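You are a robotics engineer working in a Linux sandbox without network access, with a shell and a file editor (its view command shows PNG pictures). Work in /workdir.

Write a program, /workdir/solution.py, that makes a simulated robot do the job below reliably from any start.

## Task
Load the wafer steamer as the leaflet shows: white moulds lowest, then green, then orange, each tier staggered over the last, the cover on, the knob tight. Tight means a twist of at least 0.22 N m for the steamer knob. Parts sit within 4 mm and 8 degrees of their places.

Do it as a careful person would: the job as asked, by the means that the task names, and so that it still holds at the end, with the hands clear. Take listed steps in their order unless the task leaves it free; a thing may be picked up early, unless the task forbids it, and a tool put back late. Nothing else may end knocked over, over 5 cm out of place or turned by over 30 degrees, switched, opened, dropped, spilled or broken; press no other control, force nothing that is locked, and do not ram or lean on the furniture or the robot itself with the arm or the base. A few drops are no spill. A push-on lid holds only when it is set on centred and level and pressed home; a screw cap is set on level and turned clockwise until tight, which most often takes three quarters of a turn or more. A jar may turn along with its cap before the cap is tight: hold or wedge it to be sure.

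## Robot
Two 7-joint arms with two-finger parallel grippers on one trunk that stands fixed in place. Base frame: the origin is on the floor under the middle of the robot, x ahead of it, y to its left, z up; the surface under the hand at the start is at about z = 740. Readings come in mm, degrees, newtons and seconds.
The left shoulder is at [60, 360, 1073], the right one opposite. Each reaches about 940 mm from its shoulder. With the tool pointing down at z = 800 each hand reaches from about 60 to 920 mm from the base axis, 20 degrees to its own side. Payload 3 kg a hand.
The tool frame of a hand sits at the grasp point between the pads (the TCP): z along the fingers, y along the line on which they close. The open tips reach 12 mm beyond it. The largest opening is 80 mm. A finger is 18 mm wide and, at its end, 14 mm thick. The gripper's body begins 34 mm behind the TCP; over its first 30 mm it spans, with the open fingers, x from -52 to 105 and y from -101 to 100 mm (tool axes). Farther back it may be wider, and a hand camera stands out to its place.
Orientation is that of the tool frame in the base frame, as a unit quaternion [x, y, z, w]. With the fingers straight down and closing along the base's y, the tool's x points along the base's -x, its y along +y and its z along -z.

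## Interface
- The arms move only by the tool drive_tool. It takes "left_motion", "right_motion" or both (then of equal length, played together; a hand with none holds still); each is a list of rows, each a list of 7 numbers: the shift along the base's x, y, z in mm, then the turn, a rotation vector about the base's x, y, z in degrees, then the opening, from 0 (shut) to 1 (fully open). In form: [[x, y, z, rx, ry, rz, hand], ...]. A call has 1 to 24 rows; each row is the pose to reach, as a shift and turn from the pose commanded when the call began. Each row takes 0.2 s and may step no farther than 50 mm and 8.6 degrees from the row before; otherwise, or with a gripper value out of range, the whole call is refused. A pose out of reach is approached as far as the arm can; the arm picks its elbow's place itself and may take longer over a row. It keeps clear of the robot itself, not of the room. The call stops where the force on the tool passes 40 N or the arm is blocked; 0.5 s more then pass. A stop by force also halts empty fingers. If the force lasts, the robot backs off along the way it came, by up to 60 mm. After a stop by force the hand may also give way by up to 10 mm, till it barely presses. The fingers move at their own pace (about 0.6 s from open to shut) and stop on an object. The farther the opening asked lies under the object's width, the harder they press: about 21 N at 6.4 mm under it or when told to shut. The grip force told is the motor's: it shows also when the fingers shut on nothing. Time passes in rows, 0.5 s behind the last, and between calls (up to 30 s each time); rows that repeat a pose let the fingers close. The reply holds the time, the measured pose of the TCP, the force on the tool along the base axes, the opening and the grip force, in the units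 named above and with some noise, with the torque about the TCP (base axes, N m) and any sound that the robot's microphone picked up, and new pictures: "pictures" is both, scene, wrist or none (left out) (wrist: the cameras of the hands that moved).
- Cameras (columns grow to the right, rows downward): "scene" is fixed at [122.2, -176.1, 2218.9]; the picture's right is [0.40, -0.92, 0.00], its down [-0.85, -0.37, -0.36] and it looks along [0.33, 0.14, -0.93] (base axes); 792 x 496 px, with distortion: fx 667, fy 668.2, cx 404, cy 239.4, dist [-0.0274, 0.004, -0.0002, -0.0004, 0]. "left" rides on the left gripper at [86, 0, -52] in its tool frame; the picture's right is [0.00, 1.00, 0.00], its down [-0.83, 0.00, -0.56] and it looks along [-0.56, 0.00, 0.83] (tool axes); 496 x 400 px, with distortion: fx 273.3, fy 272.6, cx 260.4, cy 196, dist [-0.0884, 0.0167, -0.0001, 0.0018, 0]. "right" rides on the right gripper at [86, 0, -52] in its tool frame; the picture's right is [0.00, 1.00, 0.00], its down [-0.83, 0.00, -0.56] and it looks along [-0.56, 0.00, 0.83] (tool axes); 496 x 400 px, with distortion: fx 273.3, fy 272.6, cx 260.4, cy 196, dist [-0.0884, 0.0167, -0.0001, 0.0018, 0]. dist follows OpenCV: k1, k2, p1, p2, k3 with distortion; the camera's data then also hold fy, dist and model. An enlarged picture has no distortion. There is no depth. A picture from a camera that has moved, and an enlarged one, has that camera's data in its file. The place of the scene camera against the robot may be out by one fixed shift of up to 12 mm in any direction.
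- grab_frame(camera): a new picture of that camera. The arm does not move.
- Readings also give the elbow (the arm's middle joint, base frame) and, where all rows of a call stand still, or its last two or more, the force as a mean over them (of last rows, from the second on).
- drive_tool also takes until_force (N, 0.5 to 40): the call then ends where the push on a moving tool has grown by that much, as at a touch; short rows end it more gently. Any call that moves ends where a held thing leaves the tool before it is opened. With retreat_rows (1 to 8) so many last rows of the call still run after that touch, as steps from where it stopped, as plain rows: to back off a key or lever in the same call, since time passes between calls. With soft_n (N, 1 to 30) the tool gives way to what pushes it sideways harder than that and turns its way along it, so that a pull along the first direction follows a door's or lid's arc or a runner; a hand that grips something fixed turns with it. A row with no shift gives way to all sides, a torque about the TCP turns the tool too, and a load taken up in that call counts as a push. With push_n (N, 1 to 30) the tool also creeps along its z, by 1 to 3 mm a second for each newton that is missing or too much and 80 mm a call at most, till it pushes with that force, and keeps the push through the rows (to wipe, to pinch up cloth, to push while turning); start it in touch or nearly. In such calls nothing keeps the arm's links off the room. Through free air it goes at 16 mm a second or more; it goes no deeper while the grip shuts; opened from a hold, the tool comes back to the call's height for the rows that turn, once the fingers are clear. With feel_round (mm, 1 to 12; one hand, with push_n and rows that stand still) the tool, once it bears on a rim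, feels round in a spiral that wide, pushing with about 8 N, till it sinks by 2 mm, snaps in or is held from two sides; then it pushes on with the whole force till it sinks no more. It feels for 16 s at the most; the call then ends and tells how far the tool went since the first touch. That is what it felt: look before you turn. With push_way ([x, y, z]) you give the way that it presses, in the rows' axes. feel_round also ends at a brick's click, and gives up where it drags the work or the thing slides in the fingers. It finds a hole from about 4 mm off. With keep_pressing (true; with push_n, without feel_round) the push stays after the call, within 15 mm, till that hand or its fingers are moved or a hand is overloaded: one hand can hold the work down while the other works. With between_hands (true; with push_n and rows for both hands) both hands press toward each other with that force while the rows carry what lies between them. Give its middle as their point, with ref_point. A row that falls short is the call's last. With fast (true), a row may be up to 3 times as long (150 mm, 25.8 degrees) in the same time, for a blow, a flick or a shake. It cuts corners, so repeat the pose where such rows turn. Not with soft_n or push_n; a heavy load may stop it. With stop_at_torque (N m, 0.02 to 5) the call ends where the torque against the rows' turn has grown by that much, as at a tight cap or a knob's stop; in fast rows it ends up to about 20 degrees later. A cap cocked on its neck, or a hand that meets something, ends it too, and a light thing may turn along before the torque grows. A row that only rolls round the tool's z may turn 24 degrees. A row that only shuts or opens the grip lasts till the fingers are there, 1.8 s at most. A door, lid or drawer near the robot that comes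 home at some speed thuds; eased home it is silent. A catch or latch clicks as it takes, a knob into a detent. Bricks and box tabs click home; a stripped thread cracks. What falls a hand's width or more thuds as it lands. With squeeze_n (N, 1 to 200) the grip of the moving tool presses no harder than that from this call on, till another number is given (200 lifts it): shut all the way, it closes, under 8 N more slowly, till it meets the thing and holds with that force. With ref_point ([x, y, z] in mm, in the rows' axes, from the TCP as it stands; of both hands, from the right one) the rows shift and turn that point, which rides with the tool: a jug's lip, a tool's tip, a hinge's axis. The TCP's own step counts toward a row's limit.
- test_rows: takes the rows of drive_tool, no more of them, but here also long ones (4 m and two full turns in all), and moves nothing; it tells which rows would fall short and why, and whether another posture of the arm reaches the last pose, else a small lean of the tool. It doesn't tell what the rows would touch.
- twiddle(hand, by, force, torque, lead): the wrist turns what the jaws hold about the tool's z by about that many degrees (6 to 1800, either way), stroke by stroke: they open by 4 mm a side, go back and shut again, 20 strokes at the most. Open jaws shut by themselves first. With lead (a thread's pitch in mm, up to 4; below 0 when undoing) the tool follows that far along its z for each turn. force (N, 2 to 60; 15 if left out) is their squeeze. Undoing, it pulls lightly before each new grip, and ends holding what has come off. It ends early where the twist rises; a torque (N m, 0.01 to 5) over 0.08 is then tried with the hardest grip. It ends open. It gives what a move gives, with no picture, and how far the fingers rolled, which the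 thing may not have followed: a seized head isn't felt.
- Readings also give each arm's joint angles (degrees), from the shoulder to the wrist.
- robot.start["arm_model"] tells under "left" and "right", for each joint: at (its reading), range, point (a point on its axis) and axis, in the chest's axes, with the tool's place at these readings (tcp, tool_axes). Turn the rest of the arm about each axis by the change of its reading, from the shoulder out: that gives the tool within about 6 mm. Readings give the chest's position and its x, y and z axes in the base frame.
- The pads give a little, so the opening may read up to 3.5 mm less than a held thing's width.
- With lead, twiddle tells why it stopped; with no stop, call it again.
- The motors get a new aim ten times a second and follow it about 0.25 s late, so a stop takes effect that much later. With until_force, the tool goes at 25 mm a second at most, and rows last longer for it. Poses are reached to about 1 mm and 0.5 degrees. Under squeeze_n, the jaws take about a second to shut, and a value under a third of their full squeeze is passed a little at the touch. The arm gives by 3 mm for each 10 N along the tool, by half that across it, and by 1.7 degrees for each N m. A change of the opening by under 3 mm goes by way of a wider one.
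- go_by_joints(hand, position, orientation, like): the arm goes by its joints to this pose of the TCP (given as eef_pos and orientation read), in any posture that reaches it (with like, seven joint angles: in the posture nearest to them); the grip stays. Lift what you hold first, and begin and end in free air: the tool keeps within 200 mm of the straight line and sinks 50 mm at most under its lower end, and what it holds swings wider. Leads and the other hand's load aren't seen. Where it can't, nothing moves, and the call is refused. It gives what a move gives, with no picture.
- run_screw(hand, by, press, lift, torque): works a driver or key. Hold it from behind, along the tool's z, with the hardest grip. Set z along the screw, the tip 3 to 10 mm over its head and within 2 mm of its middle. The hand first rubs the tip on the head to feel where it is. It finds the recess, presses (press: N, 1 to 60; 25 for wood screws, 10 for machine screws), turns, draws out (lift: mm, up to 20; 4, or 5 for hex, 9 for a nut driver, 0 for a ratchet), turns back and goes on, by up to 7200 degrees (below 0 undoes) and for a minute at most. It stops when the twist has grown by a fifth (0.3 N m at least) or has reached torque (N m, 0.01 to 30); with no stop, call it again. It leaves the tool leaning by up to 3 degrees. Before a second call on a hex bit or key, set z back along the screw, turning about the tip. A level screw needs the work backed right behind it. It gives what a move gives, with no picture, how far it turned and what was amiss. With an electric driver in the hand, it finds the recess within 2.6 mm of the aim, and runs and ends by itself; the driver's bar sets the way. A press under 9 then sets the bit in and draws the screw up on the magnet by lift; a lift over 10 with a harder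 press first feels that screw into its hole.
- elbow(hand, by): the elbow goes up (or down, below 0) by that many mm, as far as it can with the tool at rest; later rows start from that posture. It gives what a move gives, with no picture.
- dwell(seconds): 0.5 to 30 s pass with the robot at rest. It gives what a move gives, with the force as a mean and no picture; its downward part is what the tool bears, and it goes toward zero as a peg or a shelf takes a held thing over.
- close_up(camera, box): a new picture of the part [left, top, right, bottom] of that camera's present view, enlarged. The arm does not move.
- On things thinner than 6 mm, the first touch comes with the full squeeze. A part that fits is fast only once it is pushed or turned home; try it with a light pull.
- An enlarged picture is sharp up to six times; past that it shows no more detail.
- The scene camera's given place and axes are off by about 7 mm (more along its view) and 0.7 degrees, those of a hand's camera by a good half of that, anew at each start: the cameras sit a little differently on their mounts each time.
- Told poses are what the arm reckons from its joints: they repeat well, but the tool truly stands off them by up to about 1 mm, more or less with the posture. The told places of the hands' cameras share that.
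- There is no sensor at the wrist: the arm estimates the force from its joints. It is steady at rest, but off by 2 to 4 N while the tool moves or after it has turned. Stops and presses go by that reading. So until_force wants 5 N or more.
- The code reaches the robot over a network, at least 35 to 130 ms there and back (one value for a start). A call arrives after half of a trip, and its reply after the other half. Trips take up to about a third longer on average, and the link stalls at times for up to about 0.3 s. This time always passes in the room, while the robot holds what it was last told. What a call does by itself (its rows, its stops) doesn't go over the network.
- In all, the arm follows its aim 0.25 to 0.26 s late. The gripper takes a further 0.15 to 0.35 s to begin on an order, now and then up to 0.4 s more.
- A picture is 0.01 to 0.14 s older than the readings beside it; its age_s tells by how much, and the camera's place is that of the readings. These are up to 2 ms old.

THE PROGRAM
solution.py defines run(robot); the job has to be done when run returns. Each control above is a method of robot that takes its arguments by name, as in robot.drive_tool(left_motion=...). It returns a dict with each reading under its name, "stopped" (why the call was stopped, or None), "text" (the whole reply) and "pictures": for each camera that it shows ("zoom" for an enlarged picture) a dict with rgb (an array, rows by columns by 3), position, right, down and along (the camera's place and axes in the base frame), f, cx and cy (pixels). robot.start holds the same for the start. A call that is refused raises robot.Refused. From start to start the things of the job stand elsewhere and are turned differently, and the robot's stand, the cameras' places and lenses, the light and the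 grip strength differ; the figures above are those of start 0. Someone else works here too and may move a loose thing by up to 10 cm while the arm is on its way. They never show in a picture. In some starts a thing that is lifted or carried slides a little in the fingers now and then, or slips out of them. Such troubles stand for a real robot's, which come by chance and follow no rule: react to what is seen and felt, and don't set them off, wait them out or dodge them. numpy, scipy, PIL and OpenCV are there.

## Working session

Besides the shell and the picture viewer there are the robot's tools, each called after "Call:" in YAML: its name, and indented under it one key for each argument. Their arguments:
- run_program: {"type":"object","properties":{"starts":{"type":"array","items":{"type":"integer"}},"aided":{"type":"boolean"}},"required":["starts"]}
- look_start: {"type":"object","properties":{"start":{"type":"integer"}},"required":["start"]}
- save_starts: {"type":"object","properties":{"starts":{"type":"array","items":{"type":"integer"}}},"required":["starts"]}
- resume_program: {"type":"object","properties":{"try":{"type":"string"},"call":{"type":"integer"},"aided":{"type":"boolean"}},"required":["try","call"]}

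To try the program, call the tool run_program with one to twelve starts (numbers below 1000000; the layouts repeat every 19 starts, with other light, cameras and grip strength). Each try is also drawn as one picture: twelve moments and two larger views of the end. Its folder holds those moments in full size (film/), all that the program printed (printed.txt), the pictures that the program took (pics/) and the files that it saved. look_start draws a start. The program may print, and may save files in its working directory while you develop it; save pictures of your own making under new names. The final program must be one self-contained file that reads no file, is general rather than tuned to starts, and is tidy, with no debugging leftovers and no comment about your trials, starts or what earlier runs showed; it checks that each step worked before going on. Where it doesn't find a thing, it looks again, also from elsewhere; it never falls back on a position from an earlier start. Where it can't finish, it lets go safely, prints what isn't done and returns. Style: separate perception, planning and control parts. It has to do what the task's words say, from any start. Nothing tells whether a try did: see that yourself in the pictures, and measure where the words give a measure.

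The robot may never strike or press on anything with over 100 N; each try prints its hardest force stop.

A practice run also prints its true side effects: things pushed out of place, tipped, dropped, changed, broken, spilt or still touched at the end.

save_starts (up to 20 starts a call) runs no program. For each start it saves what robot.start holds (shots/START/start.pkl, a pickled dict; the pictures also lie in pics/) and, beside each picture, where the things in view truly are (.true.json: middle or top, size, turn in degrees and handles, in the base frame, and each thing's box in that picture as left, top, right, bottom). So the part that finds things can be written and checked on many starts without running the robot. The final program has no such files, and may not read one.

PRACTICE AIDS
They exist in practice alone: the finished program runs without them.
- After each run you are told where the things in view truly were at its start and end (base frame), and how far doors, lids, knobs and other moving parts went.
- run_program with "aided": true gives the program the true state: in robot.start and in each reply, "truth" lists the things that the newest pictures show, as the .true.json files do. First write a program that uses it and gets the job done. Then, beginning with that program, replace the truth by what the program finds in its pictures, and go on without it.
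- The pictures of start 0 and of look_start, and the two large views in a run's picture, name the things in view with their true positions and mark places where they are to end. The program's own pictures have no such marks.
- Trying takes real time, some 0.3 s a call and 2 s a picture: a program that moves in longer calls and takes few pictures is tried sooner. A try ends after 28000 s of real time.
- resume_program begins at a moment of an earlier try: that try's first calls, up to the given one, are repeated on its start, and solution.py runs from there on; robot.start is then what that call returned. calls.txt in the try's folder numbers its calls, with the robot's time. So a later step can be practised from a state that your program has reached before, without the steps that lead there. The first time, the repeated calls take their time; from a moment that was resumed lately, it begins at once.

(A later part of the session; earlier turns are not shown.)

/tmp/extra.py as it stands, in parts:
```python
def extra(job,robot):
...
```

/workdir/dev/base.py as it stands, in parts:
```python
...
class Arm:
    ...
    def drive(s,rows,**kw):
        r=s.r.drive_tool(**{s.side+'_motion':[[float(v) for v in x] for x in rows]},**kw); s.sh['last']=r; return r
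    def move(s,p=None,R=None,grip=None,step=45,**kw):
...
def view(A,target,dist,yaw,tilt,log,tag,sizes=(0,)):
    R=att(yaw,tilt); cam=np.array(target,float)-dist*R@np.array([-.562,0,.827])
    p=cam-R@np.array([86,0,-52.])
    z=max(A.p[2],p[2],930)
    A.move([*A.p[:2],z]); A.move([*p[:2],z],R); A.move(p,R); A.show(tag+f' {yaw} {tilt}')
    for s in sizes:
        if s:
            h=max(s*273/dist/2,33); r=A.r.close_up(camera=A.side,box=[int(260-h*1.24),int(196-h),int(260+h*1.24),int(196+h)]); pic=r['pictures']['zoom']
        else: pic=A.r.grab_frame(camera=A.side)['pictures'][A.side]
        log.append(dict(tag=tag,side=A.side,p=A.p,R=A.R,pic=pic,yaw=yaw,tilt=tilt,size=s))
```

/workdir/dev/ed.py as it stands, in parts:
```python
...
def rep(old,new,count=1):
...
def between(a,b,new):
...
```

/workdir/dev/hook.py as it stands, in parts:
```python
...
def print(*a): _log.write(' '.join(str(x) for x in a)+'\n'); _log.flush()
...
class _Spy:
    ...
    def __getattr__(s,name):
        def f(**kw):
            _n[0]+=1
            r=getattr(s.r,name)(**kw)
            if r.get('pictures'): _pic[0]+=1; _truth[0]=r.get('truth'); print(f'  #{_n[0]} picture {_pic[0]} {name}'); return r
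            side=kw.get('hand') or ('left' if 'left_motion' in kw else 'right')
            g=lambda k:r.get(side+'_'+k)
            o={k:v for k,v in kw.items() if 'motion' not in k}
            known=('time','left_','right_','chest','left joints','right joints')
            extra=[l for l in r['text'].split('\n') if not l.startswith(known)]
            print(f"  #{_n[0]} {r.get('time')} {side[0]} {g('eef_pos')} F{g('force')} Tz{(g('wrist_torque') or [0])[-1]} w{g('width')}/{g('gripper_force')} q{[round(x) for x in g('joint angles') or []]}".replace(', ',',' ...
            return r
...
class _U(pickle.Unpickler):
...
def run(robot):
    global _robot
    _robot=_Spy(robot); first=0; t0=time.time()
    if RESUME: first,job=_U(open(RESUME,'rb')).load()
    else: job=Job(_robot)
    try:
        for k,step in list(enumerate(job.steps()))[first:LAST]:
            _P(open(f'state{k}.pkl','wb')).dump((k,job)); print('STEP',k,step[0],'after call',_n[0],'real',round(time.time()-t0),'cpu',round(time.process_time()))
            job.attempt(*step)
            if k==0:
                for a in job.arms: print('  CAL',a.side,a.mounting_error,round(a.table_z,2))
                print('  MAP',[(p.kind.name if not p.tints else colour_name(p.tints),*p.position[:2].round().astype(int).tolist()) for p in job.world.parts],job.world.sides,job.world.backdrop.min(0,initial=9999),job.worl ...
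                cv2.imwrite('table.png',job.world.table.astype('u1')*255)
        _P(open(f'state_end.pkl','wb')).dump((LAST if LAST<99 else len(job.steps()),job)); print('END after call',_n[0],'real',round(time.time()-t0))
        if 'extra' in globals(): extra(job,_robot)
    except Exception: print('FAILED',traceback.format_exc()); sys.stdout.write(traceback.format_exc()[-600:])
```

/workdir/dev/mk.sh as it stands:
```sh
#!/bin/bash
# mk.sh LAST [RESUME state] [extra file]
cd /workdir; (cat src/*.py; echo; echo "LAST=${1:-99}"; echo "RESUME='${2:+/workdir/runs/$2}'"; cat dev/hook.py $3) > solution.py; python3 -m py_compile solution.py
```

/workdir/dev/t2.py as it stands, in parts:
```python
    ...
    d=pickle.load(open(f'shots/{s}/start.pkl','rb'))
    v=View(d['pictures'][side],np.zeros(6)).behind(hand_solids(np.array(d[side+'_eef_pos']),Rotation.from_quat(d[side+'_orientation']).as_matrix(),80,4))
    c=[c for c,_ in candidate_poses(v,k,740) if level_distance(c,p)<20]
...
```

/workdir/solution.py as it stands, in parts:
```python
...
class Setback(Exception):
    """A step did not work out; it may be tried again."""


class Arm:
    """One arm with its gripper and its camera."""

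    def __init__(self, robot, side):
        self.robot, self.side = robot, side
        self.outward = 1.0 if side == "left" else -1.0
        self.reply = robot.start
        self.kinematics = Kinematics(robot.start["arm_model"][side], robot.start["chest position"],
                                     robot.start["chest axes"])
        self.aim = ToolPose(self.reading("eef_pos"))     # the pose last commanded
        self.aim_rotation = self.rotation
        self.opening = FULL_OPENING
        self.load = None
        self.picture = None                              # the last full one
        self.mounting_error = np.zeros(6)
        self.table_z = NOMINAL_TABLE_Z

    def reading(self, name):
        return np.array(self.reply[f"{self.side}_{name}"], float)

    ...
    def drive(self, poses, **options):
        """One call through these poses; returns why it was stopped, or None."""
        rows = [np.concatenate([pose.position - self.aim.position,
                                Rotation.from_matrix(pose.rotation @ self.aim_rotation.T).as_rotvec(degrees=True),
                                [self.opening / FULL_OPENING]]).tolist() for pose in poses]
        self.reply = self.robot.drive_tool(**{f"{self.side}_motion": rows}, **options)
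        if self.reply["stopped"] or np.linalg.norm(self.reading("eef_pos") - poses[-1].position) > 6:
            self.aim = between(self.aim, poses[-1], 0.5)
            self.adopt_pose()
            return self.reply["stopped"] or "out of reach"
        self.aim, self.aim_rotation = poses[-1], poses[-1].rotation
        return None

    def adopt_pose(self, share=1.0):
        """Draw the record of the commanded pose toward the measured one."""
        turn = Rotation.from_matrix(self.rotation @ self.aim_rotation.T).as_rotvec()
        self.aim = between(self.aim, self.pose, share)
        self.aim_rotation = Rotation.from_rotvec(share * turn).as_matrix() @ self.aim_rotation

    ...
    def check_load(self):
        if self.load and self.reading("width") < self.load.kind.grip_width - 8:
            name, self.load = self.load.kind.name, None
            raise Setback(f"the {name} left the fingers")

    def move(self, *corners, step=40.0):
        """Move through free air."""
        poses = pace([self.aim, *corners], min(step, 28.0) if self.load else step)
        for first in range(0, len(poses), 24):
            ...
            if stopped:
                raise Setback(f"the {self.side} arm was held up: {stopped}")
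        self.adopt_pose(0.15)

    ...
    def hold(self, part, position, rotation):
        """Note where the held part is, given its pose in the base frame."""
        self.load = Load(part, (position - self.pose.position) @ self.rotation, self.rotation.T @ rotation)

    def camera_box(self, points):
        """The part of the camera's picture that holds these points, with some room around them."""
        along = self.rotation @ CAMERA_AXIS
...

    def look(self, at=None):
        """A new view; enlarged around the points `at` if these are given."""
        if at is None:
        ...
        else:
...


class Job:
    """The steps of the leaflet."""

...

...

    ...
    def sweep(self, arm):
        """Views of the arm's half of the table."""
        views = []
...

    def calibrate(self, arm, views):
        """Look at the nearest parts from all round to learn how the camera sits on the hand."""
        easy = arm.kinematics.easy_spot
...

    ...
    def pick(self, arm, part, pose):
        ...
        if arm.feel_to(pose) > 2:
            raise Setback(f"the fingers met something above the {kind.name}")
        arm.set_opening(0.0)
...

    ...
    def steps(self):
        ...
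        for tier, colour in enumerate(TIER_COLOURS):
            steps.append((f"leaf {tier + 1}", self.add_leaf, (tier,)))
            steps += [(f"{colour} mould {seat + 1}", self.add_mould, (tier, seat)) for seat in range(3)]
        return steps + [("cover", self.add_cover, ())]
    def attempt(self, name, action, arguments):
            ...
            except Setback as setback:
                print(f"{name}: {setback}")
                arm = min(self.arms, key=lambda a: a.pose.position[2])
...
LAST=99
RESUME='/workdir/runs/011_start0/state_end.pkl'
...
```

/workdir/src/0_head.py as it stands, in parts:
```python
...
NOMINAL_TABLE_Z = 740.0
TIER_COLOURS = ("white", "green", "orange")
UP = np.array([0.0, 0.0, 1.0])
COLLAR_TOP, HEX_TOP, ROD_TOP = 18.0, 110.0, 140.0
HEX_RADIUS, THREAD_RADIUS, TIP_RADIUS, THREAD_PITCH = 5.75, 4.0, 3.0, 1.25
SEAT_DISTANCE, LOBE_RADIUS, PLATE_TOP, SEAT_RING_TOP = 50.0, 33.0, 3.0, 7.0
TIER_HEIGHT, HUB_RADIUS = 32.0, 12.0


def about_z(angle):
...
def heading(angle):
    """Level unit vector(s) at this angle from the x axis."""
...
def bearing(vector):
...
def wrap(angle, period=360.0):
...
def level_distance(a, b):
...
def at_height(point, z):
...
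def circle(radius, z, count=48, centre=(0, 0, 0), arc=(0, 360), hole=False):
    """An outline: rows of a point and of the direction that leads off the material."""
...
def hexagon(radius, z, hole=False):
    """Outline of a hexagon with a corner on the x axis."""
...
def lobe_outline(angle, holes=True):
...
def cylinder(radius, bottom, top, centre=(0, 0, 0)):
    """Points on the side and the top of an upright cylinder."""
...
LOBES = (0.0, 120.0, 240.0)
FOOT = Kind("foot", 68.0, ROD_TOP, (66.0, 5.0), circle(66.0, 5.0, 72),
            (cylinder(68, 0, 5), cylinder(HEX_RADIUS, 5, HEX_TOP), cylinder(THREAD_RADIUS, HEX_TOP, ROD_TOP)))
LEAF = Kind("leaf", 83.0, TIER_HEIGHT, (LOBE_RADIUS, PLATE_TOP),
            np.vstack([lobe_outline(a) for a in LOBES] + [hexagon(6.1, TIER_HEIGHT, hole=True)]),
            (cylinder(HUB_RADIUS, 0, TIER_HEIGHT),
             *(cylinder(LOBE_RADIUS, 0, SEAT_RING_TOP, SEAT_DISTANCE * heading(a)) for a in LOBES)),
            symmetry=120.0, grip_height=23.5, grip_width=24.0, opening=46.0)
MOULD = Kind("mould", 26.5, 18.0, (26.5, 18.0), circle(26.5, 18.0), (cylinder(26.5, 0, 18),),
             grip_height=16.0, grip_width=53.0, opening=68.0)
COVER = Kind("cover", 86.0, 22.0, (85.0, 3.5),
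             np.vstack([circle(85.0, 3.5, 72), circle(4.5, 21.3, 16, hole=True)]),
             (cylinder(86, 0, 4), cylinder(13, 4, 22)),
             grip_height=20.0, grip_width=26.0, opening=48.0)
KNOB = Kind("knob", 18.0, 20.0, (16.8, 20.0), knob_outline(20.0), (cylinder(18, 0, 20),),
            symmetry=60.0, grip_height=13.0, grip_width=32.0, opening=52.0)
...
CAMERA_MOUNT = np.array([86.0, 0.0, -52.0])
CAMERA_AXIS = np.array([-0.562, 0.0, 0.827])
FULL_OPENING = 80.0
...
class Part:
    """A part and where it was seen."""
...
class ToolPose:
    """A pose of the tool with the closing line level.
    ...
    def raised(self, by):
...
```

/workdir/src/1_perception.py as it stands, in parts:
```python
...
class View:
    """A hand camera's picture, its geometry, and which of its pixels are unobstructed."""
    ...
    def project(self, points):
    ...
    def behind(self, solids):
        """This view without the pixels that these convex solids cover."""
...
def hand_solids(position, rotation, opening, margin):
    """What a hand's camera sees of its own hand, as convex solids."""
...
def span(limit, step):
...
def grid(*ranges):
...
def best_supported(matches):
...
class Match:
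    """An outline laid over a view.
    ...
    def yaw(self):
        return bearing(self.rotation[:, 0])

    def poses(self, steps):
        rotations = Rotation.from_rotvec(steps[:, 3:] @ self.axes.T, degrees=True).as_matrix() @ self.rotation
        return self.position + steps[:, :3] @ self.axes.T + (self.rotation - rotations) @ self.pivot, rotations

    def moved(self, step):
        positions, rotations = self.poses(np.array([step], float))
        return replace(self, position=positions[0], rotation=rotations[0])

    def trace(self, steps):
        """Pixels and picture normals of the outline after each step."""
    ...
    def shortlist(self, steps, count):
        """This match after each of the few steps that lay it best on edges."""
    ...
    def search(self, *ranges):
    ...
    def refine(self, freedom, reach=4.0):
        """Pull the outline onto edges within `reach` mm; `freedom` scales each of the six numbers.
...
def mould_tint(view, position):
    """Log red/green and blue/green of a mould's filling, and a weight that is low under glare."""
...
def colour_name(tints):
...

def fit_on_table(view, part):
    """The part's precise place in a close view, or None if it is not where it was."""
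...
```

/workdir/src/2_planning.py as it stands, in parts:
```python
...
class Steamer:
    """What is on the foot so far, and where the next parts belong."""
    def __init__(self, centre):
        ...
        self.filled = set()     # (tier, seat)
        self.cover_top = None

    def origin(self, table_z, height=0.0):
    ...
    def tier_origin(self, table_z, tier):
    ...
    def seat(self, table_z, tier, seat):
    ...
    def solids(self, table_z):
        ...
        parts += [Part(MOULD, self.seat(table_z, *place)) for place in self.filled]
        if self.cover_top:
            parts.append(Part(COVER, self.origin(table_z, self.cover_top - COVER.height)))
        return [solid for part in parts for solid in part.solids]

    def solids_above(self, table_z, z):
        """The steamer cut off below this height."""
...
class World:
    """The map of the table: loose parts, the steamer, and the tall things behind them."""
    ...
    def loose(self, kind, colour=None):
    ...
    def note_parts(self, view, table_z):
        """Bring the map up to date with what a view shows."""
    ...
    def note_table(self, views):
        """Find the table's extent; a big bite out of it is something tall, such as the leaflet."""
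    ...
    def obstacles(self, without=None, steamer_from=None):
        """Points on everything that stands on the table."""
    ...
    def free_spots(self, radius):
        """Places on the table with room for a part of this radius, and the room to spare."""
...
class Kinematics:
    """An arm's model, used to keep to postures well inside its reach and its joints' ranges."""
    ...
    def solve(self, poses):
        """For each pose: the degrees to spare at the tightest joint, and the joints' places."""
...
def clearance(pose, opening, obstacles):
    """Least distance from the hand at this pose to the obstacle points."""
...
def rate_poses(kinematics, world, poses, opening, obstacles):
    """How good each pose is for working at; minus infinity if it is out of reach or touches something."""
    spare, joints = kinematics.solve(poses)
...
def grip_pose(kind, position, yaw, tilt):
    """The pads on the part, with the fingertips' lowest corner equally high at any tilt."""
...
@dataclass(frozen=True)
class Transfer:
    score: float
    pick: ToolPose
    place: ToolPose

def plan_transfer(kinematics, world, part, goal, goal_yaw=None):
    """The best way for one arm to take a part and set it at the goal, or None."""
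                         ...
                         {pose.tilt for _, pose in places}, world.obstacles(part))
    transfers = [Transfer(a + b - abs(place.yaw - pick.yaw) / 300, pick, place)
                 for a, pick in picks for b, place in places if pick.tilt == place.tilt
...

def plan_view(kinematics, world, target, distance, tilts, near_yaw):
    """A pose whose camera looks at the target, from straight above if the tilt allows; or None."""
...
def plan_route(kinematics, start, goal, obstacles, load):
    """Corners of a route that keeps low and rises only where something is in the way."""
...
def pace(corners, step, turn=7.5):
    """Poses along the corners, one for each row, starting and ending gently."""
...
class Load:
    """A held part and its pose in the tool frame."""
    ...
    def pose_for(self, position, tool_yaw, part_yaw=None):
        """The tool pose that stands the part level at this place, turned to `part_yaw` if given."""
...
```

View /tmp/m.png

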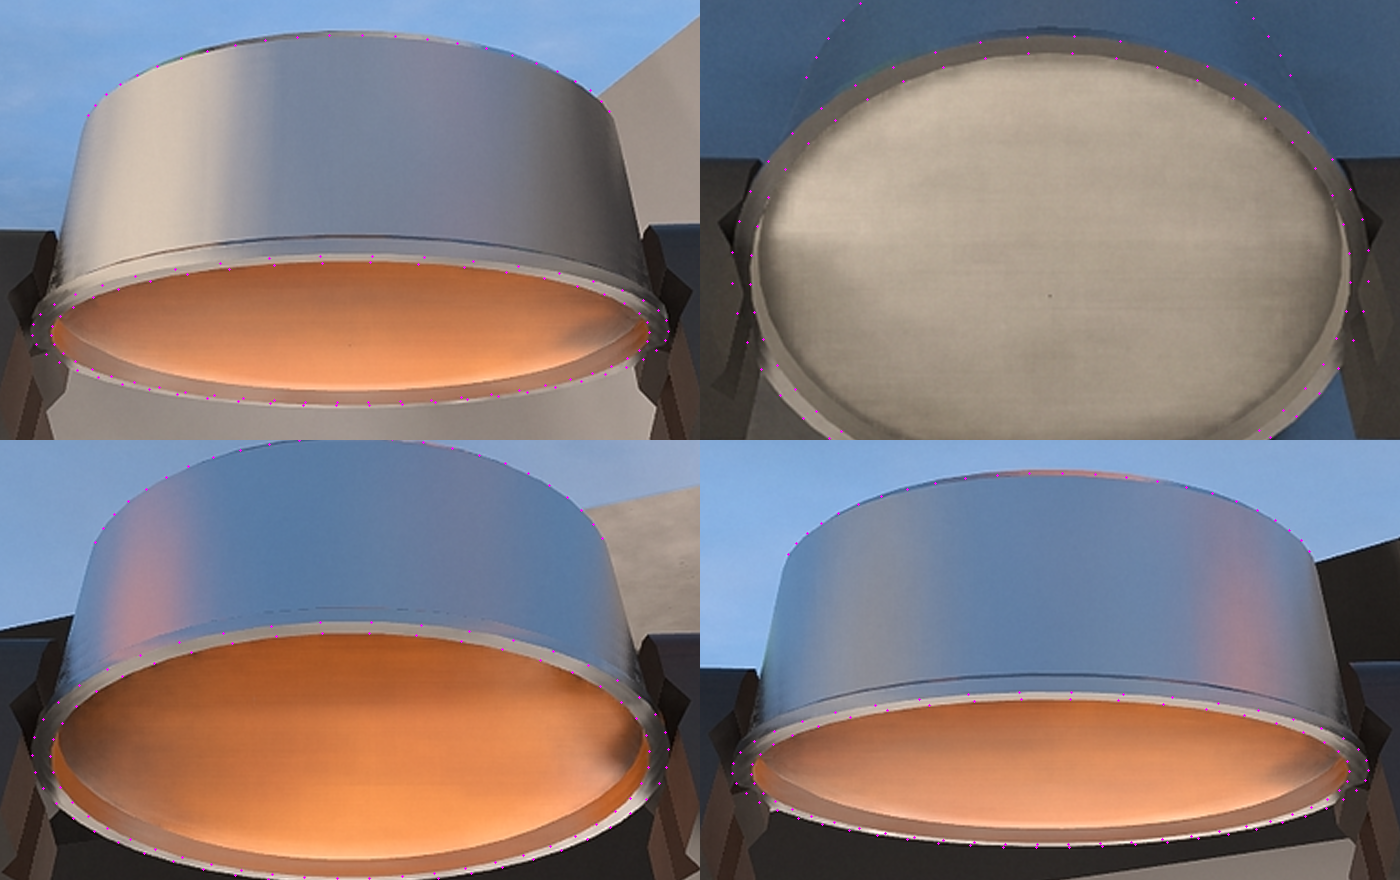

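```bash
cd /workdir && python3 - <<'E'
import sys; sys.path.insert(0,'dev')
from ed import *
rep('''TIER_HEIGHT, HUB_RADIUS = 32.0, 12.0
''','''TIER_HEIGHT, HUB_RADIUS, BORE_RADIUS = 32.0, 12.0, 6.1
COVER_SEAT, KNOB_SEAT, KNOB_START = 108.0, 130.0, 137.5     # heights of their undersides
TIGHT_TWIST = 0.22                                          # N m
''')
rep('hexagon(6.1, TIER_HEIGHT','hexagon(BORE_RADIUS, TIER_HEIGHT')
between('def fit_on_table(view, part):',None,'''def fit_standing(view, kind, position, yaw):
    """A level part at a known height, in a close view."""
    match = Match(view, kind.outline, position, about_z(yaw))
    return match.refine([5, 5, 0, 0, 0, 5 if kind.symmetry else 0])


def fit_level(view, outline, position, yaw, reach, turn):
    """An outline against the table, up to `reach` mm and `turn` degrees from where it was."""
    match = Match(view, outline, position, about_z(yaw))
    if reach > 10:
        coarse = replace(match, outline=outline[::3]).search(span(reach, 2), span(reach, 2), 0, 0, 0, span(turn, 3))
        match = replace(coarse, outline=outline)
    match = match.search(span(8, 0.8), span(8, 0.8), 0, 0, 0, span(min(turn, 8), 1))
    return match.refine([3, 3, 0, 0, 0, min(turn, 3)], 1.5)


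def fit_rod(view, outline, position, turn):
    """Edges round the rod, in an enlarged view from straight above."""
    match = Match(view, outline, position, np.eye(3), on_table=False)
    starts = match.shortlist(grid(span(2.4, 0.15), span(2.4, 0.15), 0, 0, 0, span(turn, 3)), 8)
    return best_supported(start.refine([1, 1, 2, 0, 0, min(turn, 5)], 0.3) for start in starts)


CLOSE_OUTLINES = {
    LEAF: LEAF.outline,
    MOULD: np.vstack([MOULD.outline, circle(25.15, MOULD.height, hole=True), circle(24.7, 0.9, 24, arc=(110, 250))]),
    COVER: np.vstack([COVER.outline, circle(12.8, 21.6, 32)]),
    KNOB: KNOB.outline,
}


def fit_close(view, kind, position, rotation):
    """The whole pose of a part close to the camera; it may have slid or swung from where it is expected."""
    sight = position + kind.grip_height * UP - view.position
    sight /= np.linalg.norm(sight)
    across = heading(bearing(view.axes[:, 0]))
    if kind is MOULD:       # its outline has the foot's edge on the camera's side only
        rotation = rotation @ about_z(bearing(sight @ rotation))
    match = Match(view, CLOSE_OUTLINES[kind], position, rotation, on_table=False,
                  axes=np.column_stack([np.cross(across, sight), across, sight]), pivot=kind.grip_height * UP)
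    turn = 1 if kind.symmetry else 0

    def settle(start, reach, twist=0.0):
        start = replace(start, axes=about_z(bearing(across) - 90)).moved([0, 0, 0, 0, 0, twist])
        return start.refine([5, 2, 5, 1, 8, 8 * turn], reach)

    def best_near(start):
        steps = grid(span(3, 0.3), span(1.6, 0.4), span(3, 1), 0, span(4, 2), 0)
        starts = replace(start, axes=match.axes).shortlist(steps, 12)
        return best_supported([settle(s, 0.6) for s in starts] + [settle(start, 2.5)])

    best = best_near(match)
    if best.support < 0.75:
        rough = best_supported(settle(match.moved(step), 5.0, twist) for twist in span(15 * turn, 15)
                               for step in grid(span(9, 3), 0, span(8, 8), 0, span(21, 7), 0))
        best = best_supported([best, rough, best_near(rough)])
    return best


def fit_knob(view, position):
    """The height and turn of the knob on the rod."""
    match = Match(view, KNOB.outline, position, np.eye(3), on_table=False)
    starts = match.shortlist(grid(span(2, 0.5), span(2, 0.5), span(6, 0.3), 0, 0, span(30, 4)), 12)
    return best_supported(start.refine([2, 2, 5, 1, 1, 5], 0.8) for start in starts)


''')
rep('''        return bearing(self.rotation[:, 0])

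    def poses''','''        return bearing(self.rotation[:, 0])

    @property
    def lean(self):
        return float(np.degrees(np.arccos(min(self.rotation[2, 2], 1.0))))

    @property
    def convincing(self):
        return self.support > 0.5 and self.visible > 0.2

    def poses''')

# planning
rep('''        self.cover_top = None
''','''        self.covered = False
        self.knob_on = False
''')
rep('''        if self.cover_top:
            parts.append(Part(COVER, self.origin(table_z, self.cover_top - COVER.height)))
''','''        if self.covered:
            parts.append(Part(COVER, self.origin(table_z, COVER_SEAT)))
        if self.knob_on:
            parts.append(Part(KNOB, self.origin(table_z, KNOB_START)))
''')
rep('''def plan_view(''','''def plan_relay(giver, taker, world, part, goal):
    """A free spot from which `taker` can bring the part to the goal, and how `giver` gets it there; or None."""
    spots, room = world.free_spots(part.kind.radius)
    order = np.argsort(level_distance(spots, (giver.easy_spot + taker.easy_spot) / 2) - 3 * np.minimum(room, 50))
    for spot in spots[order][:48:8]:
        transfer = plan_transfer(taker, world, replace(part, position=spot), goal) \\
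            and plan_transfer(giver, world, part, spot)
        if transfer:
            return spot, transfer
    return None


def plan_view(''')
rep('''class Transfer:
    score: float
''','''class Transfer:
    part: Part
    score: float
''')
rep("Transfer(a + b - abs","Transfer(part, a + b - abs")
E
cat > src/3_control.py <<'E'
# =====================================================================================
# Control
# =====================================================================================

TRIES = 6
LIFT = 45.0             # clears every loose part


class Setback(Exception):
    """A step did not work out; it may be tried again."""


def require(condition, trouble):
    if not condition:
        raise Setback(trouble)


class Arm:
    """One arm with its gripper and its camera."""

    def __init__(self, robot, side):
        self.robot, self.side = robot, side
        self.outward = 1.0 if side == "left" else -1.0
        self.reply = robot.start
        self.kinematics = Kinematics(robot.start["arm_model"][side], robot.start["chest position"],
                                     robot.start["chest axes"])
        self.aim = ToolPose(self.reading("eef_pos"))     # the pose last commanded
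        self.aim_rotation = self.rotation
        self.opening = FULL_OPENING
        self.load = None
        self.picture = None                              # the last full one
        self.mounting_error = np.zeros(6)
        self.table_z = NOMINAL_TABLE_Z

    def call(self, control, **arguments):
        try:
            return getattr(self.robot, control)(**arguments)
        except self.robot.Refused as refusal:
            raise Setback(f"{control} was refused: {refusal}") from refusal

    def reading(self, name):
        return np.array(self.reply[f"{self.side}_{name}"], float)

    @property
    def rotation(self):
        return Rotation.from_quat(self.reading("orientation")).as_matrix()

    @property
    def pose(self):
        rotation = self.rotation
        yaw = self.aim.yaw + wrap(bearing(rotation[:, 1]) - 90 - self.aim.yaw)
        return ToolPose(self.reading("eef_pos"), yaw, float(np.degrees(np.arctan2(rotation[2, 0], -rotation[2, 2]))))

    @property
    def held_pose(self):
        return self.pose.position + self.rotation @ self.load.offset, self.rotation @ self.load.rotation

    def hold(self, part, position, rotation):
        """Note where the held part is, given its pose in the base frame."""
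        self.load = Load(part, (position - self.pose.position) @ self.rotation, self.rotation.T @ rotation)

    def check_load(self):
        if self.load and (self.reading("width") < self.load.kind.grip_width - 8
                          or "left the tool" in (self.reply["stopped"] or "")):
            name, self.load = self.load.kind.name, None
            raise Setback(f"the {name} left the fingers")

    # ----- moving -----

    def drive(self, poses, **options):
        """One call through these poses; returns why it was stopped, or None."""
        rows = [np.concatenate([pose.position - self.aim.position,
                                Rotation.from_matrix(pose.rotation @ self.aim_rotation.T).as_rotvec(degrees=True),
                                [self.opening / FULL_OPENING]]).tolist() for pose in poses]
        self.reply = self.call("drive_tool", **{f"{self.side}_motion": rows}, **options)
        if self.reply["stopped"] or np.linalg.norm(self.reading("eef_pos") - poses[-1].position) > 6:
            self.aim = between(self.aim, poses[-1], 0.5)
            self.adopt_pose()
            return self.reply["stopped"] or "out of reach"
        self.aim, self.aim_rotation = poses[-1], poses[-1].rotation
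        return None

    def adopt_pose(self, share=1.0):
        """Draw the record of the commanded pose toward the measured one."""
        turn = Rotation.from_matrix(self.rotation @ self.aim_rotation.T).as_rotvec()
        self.aim = between(self.aim, self.pose, share)
        self.aim_rotation = Rotation.from_rotvec(share * turn).as_matrix() @ self.aim_rotation

    def stand(self, rows=1, **options):
        still = [[0.0] * 6 + [self.opening / FULL_OPENING]] * rows
        self.reply = self.call("drive_tool", **{f"{self.side}_motion": still}, **options)

    def set_opening(self, opening):
        if opening != self.opening:
            self.opening = opening
            self.stand()

    def move(self, *corners, step=40.0):
        """Move through free air."""
        poses = pace([self.aim, *corners], min(step, 28.0) if self.load else step)
        for first in range(0, len(poses), 24):
            stopped = self.drive(poses[first:first + 24])
            self.check_load()
            require(not stopped, f"the {self.side} arm was held up: {stopped}")
        self.adopt_pose(0.15)

    def rise_to(self, height):
        """Move straight up until the tool is this high over the table."""
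        rise = self.table_z + height - self.aim.position[2]
        if rise > 0:
            self.move(self.aim.raised(rise), step=20)

    def feel_to(self, pose):
        """Move slowly until the pose or a light touch; returns how far above the pose the tool ends."""
        start, way = self.aim, pose.position - self.aim.position
        count = int(np.clip(np.linalg.norm(way) / 4, 2, 24))
        if self.drive([between(start, pose, (k + 1) / count) for k in range(count)], until_force=8.0):
            self.check_load()
            self.aim = between(start, pose, (self.pose.position - start.position) @ way / max(way @ way, 1.0))
            self.aim_rotation = self.aim.rotation
        self.check_load()
        return self.pose.position[2] - pose.position[2]

    def feel_round(self):
        """Let a held part that bears on the rod's tip find it with its bore."""
        self.stand(2, push_n=8.0, feel_round=4.0, push_way=[0, 0, -1])
        self.adopt_pose()
        self.check_load()

    def twiddle(self, by):
        """Spin the knob along its thread, clockwise if `by` is positive; returns whether the twist rose."""
        wrist, self.load = self.reading("joint angles")[-1], None
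        self.reply = self.call("twiddle", hand=self.side, by=by, torque=0.35, lead=THREAD_PITCH * np.sign(by))
        self.aim = replace(self.aim, yaw=self.aim.yaw + wrist - self.reading("joint angles")[-1])
        self.adopt_pose()
        self.opening = KNOB.opening
        return bool(self.reply["stopped"])

    # ----- looking -----

    def camera_box(self, points):
        """The part of the camera's picture that holds these points, with some room around them."""
        along = self.rotation @ CAMERA_AXIS
        right = self.rotation[:, 1]
        picture = dict(self.picture, position=self.pose.position + self.rotation @ CAMERA_MOUNT,
                       right=right, down=np.cross(along, right), along=along)
        pixels = View(picture, self.mounting_error).project(points)
        size = np.array(self.picture["rgb"].shape[1::-1])
        half = np.clip(((np.ptp(pixels, axis=0) + 24) / size).max(), 1 / 6, 1) * size / 2
        middle = np.clip((pixels.min(axis=0) + pixels.max(axis=0)) / 2, half, size - half)
        return [int(v) for v in (*(middle - half), *(middle + half))]

    def look(self, at=None):
        """A new view; enlarged around the points `at` if these are given."""
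        if at is None:
            self.stand(pictures="wrist")
            picture = self.picture = self.reply["pictures"][self.side]
        else:
            self.stand()
            picture = self.call("close_up", camera=self.side, box=self.camera_box(at))["pictures"]["zoom"]
        self.check_load()
        view = View(picture, self.mounting_error)
        if self.load and at is not None:        # a small part's rim shows between the fingers
            return view
        margin = 1.0 if self.mounting_error.any() else 4.0
        return view.behind(hand_solids(self.pose.position, self.rotation, float(self.reading("width")), margin))

    def look_at(self, kind, position):
        """A view of a part close by, enlarged if it is small."""
        return self.look(position + cylinder(kind.radius + 4, -4, kind.height + 4) if kind.radius < 30 else None)

    def look_in_hand(self):
        """Measure anew how the held part sits between the pads."""
        view = self.look_at(self.load.kind, self.held_pose[0])
        match = fit_close(view, self.load.kind, *self.held_pose)
        require(match.convincing, f"the held {self.load.kind.name} is not seen well")
        self.hold(self.load.part, match.position, match.rotation)
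        return view


class Job:
    """The steps of the leaflet."""

    def __init__(self, robot):
        self.world = World()
        self.arms = [Arm(robot, "left"), Arm(robot, "right")]
        self.busy_arm = self.arms[0]

    @property
    def steamer(self):
        return self.world.steamer

    # ----- getting about -----

    def follow_route(self, arm, pose):
        arm.move(*plan_route(arm.kinematics, arm.pose, pose, self.world.obstacles(), arm.load))

    def park(self, arm):
        rest = ToolPose(np.array([400.0, 470.0 * arm.outward, self.world.table_z + 310]))
        if np.linalg.norm(arm.pose.position - rest.position) > 10 or abs(arm.pose.yaw) > 5:
            self.follow_route(arm, rest)

    def travel(self, arm, pose):
        for other in self.arms:
            if other is not arm:
                self.park(other)
        self.busy_arm = arm
        if not arm.load:
            arm.opening = FULL_OPENING
        self.follow_route(arm, pose)

    # ----- looking at the table -----

    def sweep(self, arm, shift=0.0):
        """Views of the arm's half of the table."""
        views = []
        for x, y, height in ((400, 470, 310), (620, 440, 290), (620, 110, 290), (420, 110, 310)):
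            station = np.array([x + shift, (y - shift) * arm.outward, self.world.table_z + height])
            self.travel(arm, ToolPose(station, shift * arm.outward))
            views.append(arm.look())
            self.world.note_parts(views[-1], arm.table_z)
        return views

    def calibrate(self, arm, views):
        """Look at the nearest parts from all round to learn how the camera sits on the hand."""
        easy = arm.kinematics.easy_spot
        marks = [p.position for p in self.world.parts if p.kind in (LEAF, MOULD)] or [easy]
        nearest = min(marks, key=lambda p: level_distance(p, easy))
        spot = at_height(easy + np.clip(nearest - easy, -200, [130, 200, 0]), self.world.table_z)
        for yaw, tilt in ((60, 0), (60, 36), (-50, 0), (-130, 40), (-150, 0)):
            yaw *= arm.outward
            pose = ToolPose(spot - 35 * heading(yaw) * (tilt == 0) + 190 * UP, yaw, tilt)
            if arm.kinematics.solve([pose])[0][0] > 0:
                self.travel(arm, pose)
                views.append(arm.look())
        result = calibrate(views, arm.table_z)
        require(result, f"the {arm.side} camera sees too few parts")
        arm.mounting_error, arm.table_z = result

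    def survey(self):
        seen = []
        for arm in self.arms[::-1]:
            views = self.sweep(arm)
            self.calibrate(arm, views)
            seen += [(view, arm.table_z) for view in views]
        self.world.table_z = np.mean([arm.table_z for arm in self.arms])
        self.world.parts = []
        for view, table_z in seen:
            self.world.note_parts(view, table_z)
        self.world.note_table([view for view, _ in seen])
        self.world.steamer = Steamer(self.find(FOOT)[0].position)

    def find(self, kind, colour=None):
        """The loose parts of this sort; if the map has none, the table is searched from ever other places."""
        arms = sorted(self.arms, key=lambda arm: arm is not self.busy_arm)
        for shift, arm in itertools.product((0.0, 40.0), arms):
            if not self.world.loose(kind, colour):
                self.sweep(arm, shift)
        require(self.world.loose(kind, colour), f"no {colour or 'loose'} {kind.name} is to be seen")
        return self.world.loose(kind, colour)

    # ----- looking at the steamer -----

    def locate_steamer(self, arm, view, reach=8.0):
        """Fit the steamer's topmost wide part in a view; returns whether it was found."""
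        steamer, tier = self.steamer, len(self.steamer.leaf_yaws) - 1
        if steamer.covered:
            match = fit_level(view, COVER.outline[:72], steamer.origin(arm.table_z, COVER_SEAT), 0.0, reach, 0)
        elif tier < 0:
            match = fit_level(view, FOOT.outline, steamer.origin(arm.table_z), 0.0, reach, 0)
        else:
            origin = steamer.tier_origin(arm.table_z, tier)
            outline = np.vstack([lobe_outline(a, (tier, seat) not in steamer.filled) for seat, a in enumerate(LOBES)])
            if reach <= 8:
                view = view.behind(steamer.solids_above(arm.table_z, origin[2] + PLATE_TOP))
            match = fit_level(view, outline, origin, steamer.leaf_yaws[tier], reach, min(reach, 30))
            if match.convincing:
                steamer.leaf_yaws[tier] = match.yaw
        if match.convincing:
            steamer.centre = match.position
        return match.convincing

    def look_down_rod(self, arm, near_yaw):
        """Measure the rod's place, and the turn of its hexagon, from straight above."""
        steamer = self.steamer
        for _ in range(3):
            before = steamer.origin(arm.table_z, ROD_TOP)
            pose = plan_view(arm.kinematics, self.world, before, 130.0, (44.0, 34.0, 20.0), near_yaw)
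            require(pose, "the camera cannot be brought over the rod")
            self.travel(arm, pose)
            view = arm.look()
            require(self.locate_steamer(arm, view) or self.locate_steamer(arm, view, 110.0), "the steamer is not seen")
            if level_distance(before, steamer.centre) < 2.5:
                break
        if steamer.covered:
            outline, turn = np.vstack([circle(12.8, KNOB_SEAT - 0.4), circle(TIP_RADIUS, ROD_TOP, 24)]), 0
        elif len(steamer.leaf_yaws) == len(TIER_COLOURS):
            outline, turn = hexagon(BORE_RADIUS, COLLAR_TOP + len(TIER_COLOURS) * TIER_HEIGHT, hole=True), 30
        else:
            outline, turn = hexagon(HEX_RADIUS, HEX_TOP), 30
        origin = steamer.origin(arm.table_z)
        match = fit_rod(arm.look(origin + outline[:, :3] * [1.3, 1.3, 1]), outline, origin, turn)
        require(match.convincing, "the rod is not seen well")
        steamer.centre = match.position
        if turn:
            steamer.hex_yaw += wrap(match.yaw - steamer.hex_yaw, 60.0)

    # ----- handling -----

    def choose(self, kind, colour, goal, goal_yaw=None, arms=None):
        """An arm and its way to bring a part to the goal. If need be, the part is first moved into its reach."""
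        arms = arms or self.arms
        for _ in range(2):
            parts = sorted(self.find(kind, colour), key=lambda part: level_distance(part.position, goal))
            options = [(arm, plan) for arm in arms for part in parts
                       if (plan := plan_transfer(arm.kinematics, self.world, part, goal, goal_yaw))]
            if options:
                return max(options, key=lambda o: o[1].score + 0.7 * (o[0] is self.busy_arm)
                           - level_distance(o[1].part.position, goal) / 1500)
            self.relay(parts, goal, arms)
        raise Setback(f"the {kind.name} cannot be brought to its place")

    def relay(self, parts, goal, takers):
        for part, giver, taker in itertools.product(parts, self.arms, takers):
            if found := plan_relay(giver.kinematics, taker.kinematics, self.world, part, goal):
                spot, plan = found
                self.pick(giver, plan)
                return self.set_down(giver, spot, plan.place.yaw)
        raise Setback(f"the {parts[0].kind.name} or its place is out of reach")

    def pick(self, arm, plan):
        part, kind = plan.part, plan.part.kind
        planned = replace(part)
        self.travel(arm, plan.pick.raised(70))
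        view = arm.look()
        self.world.note_parts(view, arm.table_z)
        match = fit_standing(view, kind, at_height(part.position, arm.table_z), part.yaw)
        if not match.convincing and part in self.world.parts:
            self.world.parts.remove(part)
        turn = wrap(match.yaw - planned.yaw, kind.symmetry) if kind.symmetry else 0.0
        pose = grip_pose(kind, match.position, plan.pick.yaw + turn, plan.pick.tilt)
        require(part in self.world.parts and level_distance(match.position, planned.position) < 15 and abs(turn) < 12
                and clearance(pose, kind.opening, self.world.obstacles(part)) > 1.5,
                f"things round the {kind.name} are not as they were")
        arm.opening = kind.opening
        arm.move(pose.raised(32))
        require(arm.feel_to(pose) < 2, f"the fingers met something above the {kind.name}")
        arm.set_opening(0.0)
        if abs(arm.reading("width") - kind.grip_width) > 5:
            arm.set_opening(kind.opening)
            raise Setback(f"the fingers missed the {kind.name}")
        self.world.parts.remove(part)
        arm.hold(part, match.position, match.rotation)
        arm.move(pose.raised(LIFT), step=15)
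        return arm.look_in_hand()

    def release(self, arm, height):
        """Let go and rise to this height over the table."""
        kind, arm.load = arm.load.kind, None
        arm.set_opening(kind.opening)
        arm.rise_to(height)

    def set_down(self, arm, spot, tool_yaw):
        """Stand the held part on the table."""
        spot = at_height(spot, arm.table_z)
        self.travel(arm, arm.load.pose_for(spot + LIFT * UP, tool_yaw))
        arm.feel_to(arm.load.pose_for(spot - 3 * UP, tool_yaw))
        self.world.parts.append(replace(arm.load.part, position=spot, yaw=bearing(arm.held_pose[1][:, 0])))
        self.release(arm, 90.0)

    def fetch_for_rod(self, kind, height, turn=None):
        """Hold a part just over the rod, turned by `turn` from the hexagon; returns the arm."""
        steamer = self.steamer
        arm, plan = self.choose(kind, None, steamer.origin(self.world.table_z, height))
        self.look_down_rod(arm, plan.place.yaw)
        yaw = None if turn is None else steamer.hex_yaw + turn
        arm, plan = self.choose(kind, None, steamer.origin(self.world.table_z, height), yaw, [arm])
        self.pick(arm, plan)
        self.travel(arm, arm.load.pose_for(steamer.origin(arm.table_z, ROD_TOP + 20), plan.place.yaw, yaw))
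        arm.look_in_hand()
        arm.move(arm.load.pose_for(steamer.origin(arm.table_z, ROD_TOP + 5), plan.place.yaw, yaw))
        return arm

    def slide_down(self, arm, height, slack):
        """Lower the held part along the rod until its underside is within `slack` of this height."""
        kind, yaw = arm.load.kind, arm.aim.yaw
        for twist in (0, 4, -4, 8, -8, 0):
            arm.feel_to(arm.aim.raised(arm.table_z + height - 2 - arm.held_pose[0][2]))
            reached = arm.held_pose[0][2] - arm.table_z
            if reached < height + slack:
                return
            if kind is LEAF and reached < ROD_TOP - 8:
                arm.drive([replace(arm.aim.raised(3), yaw=yaw), replace(arm.aim.raised(3), yaw=yaw + twist)])
            else:
                arm.feel_round()
        raise Setback(f"the {kind.name} does not go down the rod")

    # ----- the steps -----

    def add_leaf(self, tier):
        steamer = self.steamer
        arm = self.fetch_for_rod(LEAF, COLLAR_TOP + tier * TIER_HEIGHT, 60.0 * tier)
        self.slide_down(arm, COLLAR_TOP + tier * TIER_HEIGHT, 3.0)
        self.release(arm, ROD_TOP + 35)
        steamer.leaf_yaws.append(steamer.hex_yaw + 60.0 * tier)
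        if not self.locate_steamer(arm, arm.look()):
            steamer.leaf_yaws.pop()
            raise Setback("the leaf is not seen on the rod")

    def add_mould(self, tier, seat):
        steamer, colour = self.steamer, TIER_COLOURS[tier]
        arm, plan = self.choose(MOULD, colour, steamer.seat(self.world.table_z, tier, seat))
        view = self.pick(arm, plan)
        plan.part.tints.append(mould_tint(view, arm.held_pose[0]))
        require(colour_name(plan.part.tints) == colour, f"the mould is not {colour}")
        self.travel(arm, arm.load.pose_for(steamer.seat(arm.table_z, tier, seat) + 100 * UP, plan.place.yaw))
        view = arm.look().behind(Part(MOULD, arm.held_pose[0]).solids)
        require(self.locate_steamer(arm, view), "the seat is not seen")
        arm.look_in_hand()
        goal = steamer.seat(arm.table_z, tier, seat)
        pose = arm.load.pose_for(goal, plan.place.yaw)
        arm.move(pose.raised(95))
        require(arm.feel_to(pose.raised(-1)) < 5, "the mould met something above its seat")
        self.release(arm, ROD_TOP + 35)
        match = fit_close(arm.look_at(MOULD, goal).behind(steamer.solids_above(arm.table_z, goal[2] + 15)),
                          MOULD, goal, np.eye(3))
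        require(match.convincing and level_distance(match.position, goal) < 4 and match.lean < 8,
                "the mould is not seen in its seat")
        steamer.filled.add((tier, seat))

    def add_cover(self):
        arm = self.fetch_for_rod(COVER, COVER_SEAT)
        self.slide_down(arm, COVER_SEAT, 3.0)
        self.release(arm, ROD_TOP + 45)
        self.steamer.covered = True
        self.steamer.covered = self.locate_steamer(arm, arm.look())
        require(self.steamer.covered, "the cover is not seen on the rod")

    def add_knob(self):
        arm = self.fetch_for_rod(KNOB, KNOB_START)
        self.slide_down(arm, KNOB_START, 1.5)
        self.steamer.knob_on = True
        arm.twiddle(360.0)

    def centre_on_knob(self, arm):
        """Bring the open fingers round the knob, each pad across two lobes; returns the knob's height."""
        expected = self.steamer.origin(arm.table_z, (KNOB_SEAT + KNOB_START) / 2)
        match = fit_knob(arm.look_at(KNOB, expected), expected)
        require(match.convincing, "the knob is not seen on the rod")
        self.steamer.centre = match.position
        yaw = arm.aim.yaw + (25 if arm.reading("joint angles")[-1] > 90 else 0)
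        arm.move(grip_pose(KNOB, match.position, yaw + wrap(match.yaw - yaw, KNOB.symmetry), 0.0))
        return match.position[2] - arm.table_z

    def wring(self, arm, **options):
        """Turn the knob on by a little with the full grip, pressing the steamer down so that it stays."""
        arm.set_opening(0.0)
        pressed = arm.aim.raised(-4)
        arm.drive([between(arm.aim, pressed, share) for share in (0.4, 0.7, 1.0)])
        stopped = arm.drive([replace(pressed, yaw=pressed.yaw - turn) for turn in (3, 6, 9, 12)], **options)
        arm.drive([arm.pose])
        arm.set_opening(KNOB.opening)
        return bool(stopped)

    def tighten_knob(self):
        arm = self.busy_arm
        for _ in range(8):
            gap = self.centre_on_knob(arm) - KNOB_SEAT
            if arm.twiddle(float(np.clip(360 * gap / THREAD_PITCH, 180, 1080))):
                break
        for _ in range(4):
            require(self.centre_on_knob(arm) < KNOB_SEAT + 2, "the knob is not down on the cover")
            self.wring(arm)
            self.centre_on_knob(arm)
            if self.wring(arm, stop_at_torque=1.6 * TIGHT_TWIST):       # the reading wanders
                return arm.rise_to(ROD_TOP + 70)
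        raise Setback("the knob does not get tight")

    def steps(self):
        steps = [("survey", self.survey, ())]
        for tier, colour in enumerate(TIER_COLOURS):
            steps.append((f"leaf {tier + 1}", self.add_leaf, (tier,)))
            steps += [(f"{colour} mould {seat + 1}", self.add_mould, (tier, seat)) for seat in range(len(LOBES))]
        return steps + [("cover", self.add_cover, ()), ("knob", self.add_knob, ()),
                        ("tightening", self.tighten_knob, ())]

    def recover(self):
        """Get clear, put back what is held, and look at what lies below."""
        arm = self.busy_arm
        if not arm.load and not arm.opening:
            arm.set_opening(FULL_OPENING)
        arm.rise_to(ROD_TOP + 70)
        if arm.load:
            self.set_down(arm, arm.load.part.position, arm.aim.yaw)
        self.world.note_parts(arm.look(), arm.table_z)

    def attempt(self, name, action, arguments):
        """Try a step until it works; returns whether it did."""
        for count in range(TRIES):
            try:
                if count:
                    self.recover()
                action(*arguments)
                return True
            except Setback as setback:
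                print(f"{name}: {setback}")
        return False

    def finish(self):
        """Leave with empty hands, clear of everything."""
        if self.busy_arm.load:
            self.recover()
        for arm in self.arms:
            arm.rise_to(ROD_TOP + 70)
            self.park(arm)


def run(robot):
    job = Job(robot)
    steps = job.steps()
    while steps and job.attempt(*steps[0]):
        steps.pop(0)
    job.attempt("clearing the hands", job.finish, ())
    if steps:
        print("Not done:", ", ".join(name for name, _, _ in steps))
    else:
        print("The steamer is loaded and its knob is tight.")
E
python3 - <<'E'
s=open('/workdir/dev/hook.py').read()
s=s.replace("            job.attempt(*step)\n","            if not job.attempt(*step): sys.stdout.write('GAVE UP '+step[0]); print('GAVE UP'); break\n")
s=s.replace("        if 'extra' in globals(): extra(job,_robot)\n","        if 'extra' in globals(): extra(job,_robot)\n        elif LAST==99: job.attempt('finish',job.finish,())\n")
s=s.replace("    if RESUME: first,job=_U(open(RESUME,'rb')).load()\n","    if RESUME: first,job=_U(open(RESUME,'rb')).load(); globals().get('patch',id)(job)\n")
s=s.replace("            if r.get('pictures'): _pic[0]+=1; _truth[0]=r.get('truth'); print(f'  #{_n[0]} picture {_pic[0]} {name}'); return r","""            if r.get('pictures'):
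                _pic[0]+=1; print(f'  #{_n[0]} picture {_pic[0]} {name}')
                if r.get('truth'): pickle.dump(r['truth'],open(f'fits/{_pic[0]:03d}.truth','wb'))
                return r""")
open('/workdir/dev/hook.py','w').write(s)
E
dev/mk.sh 99
```

```text
(no output)
```

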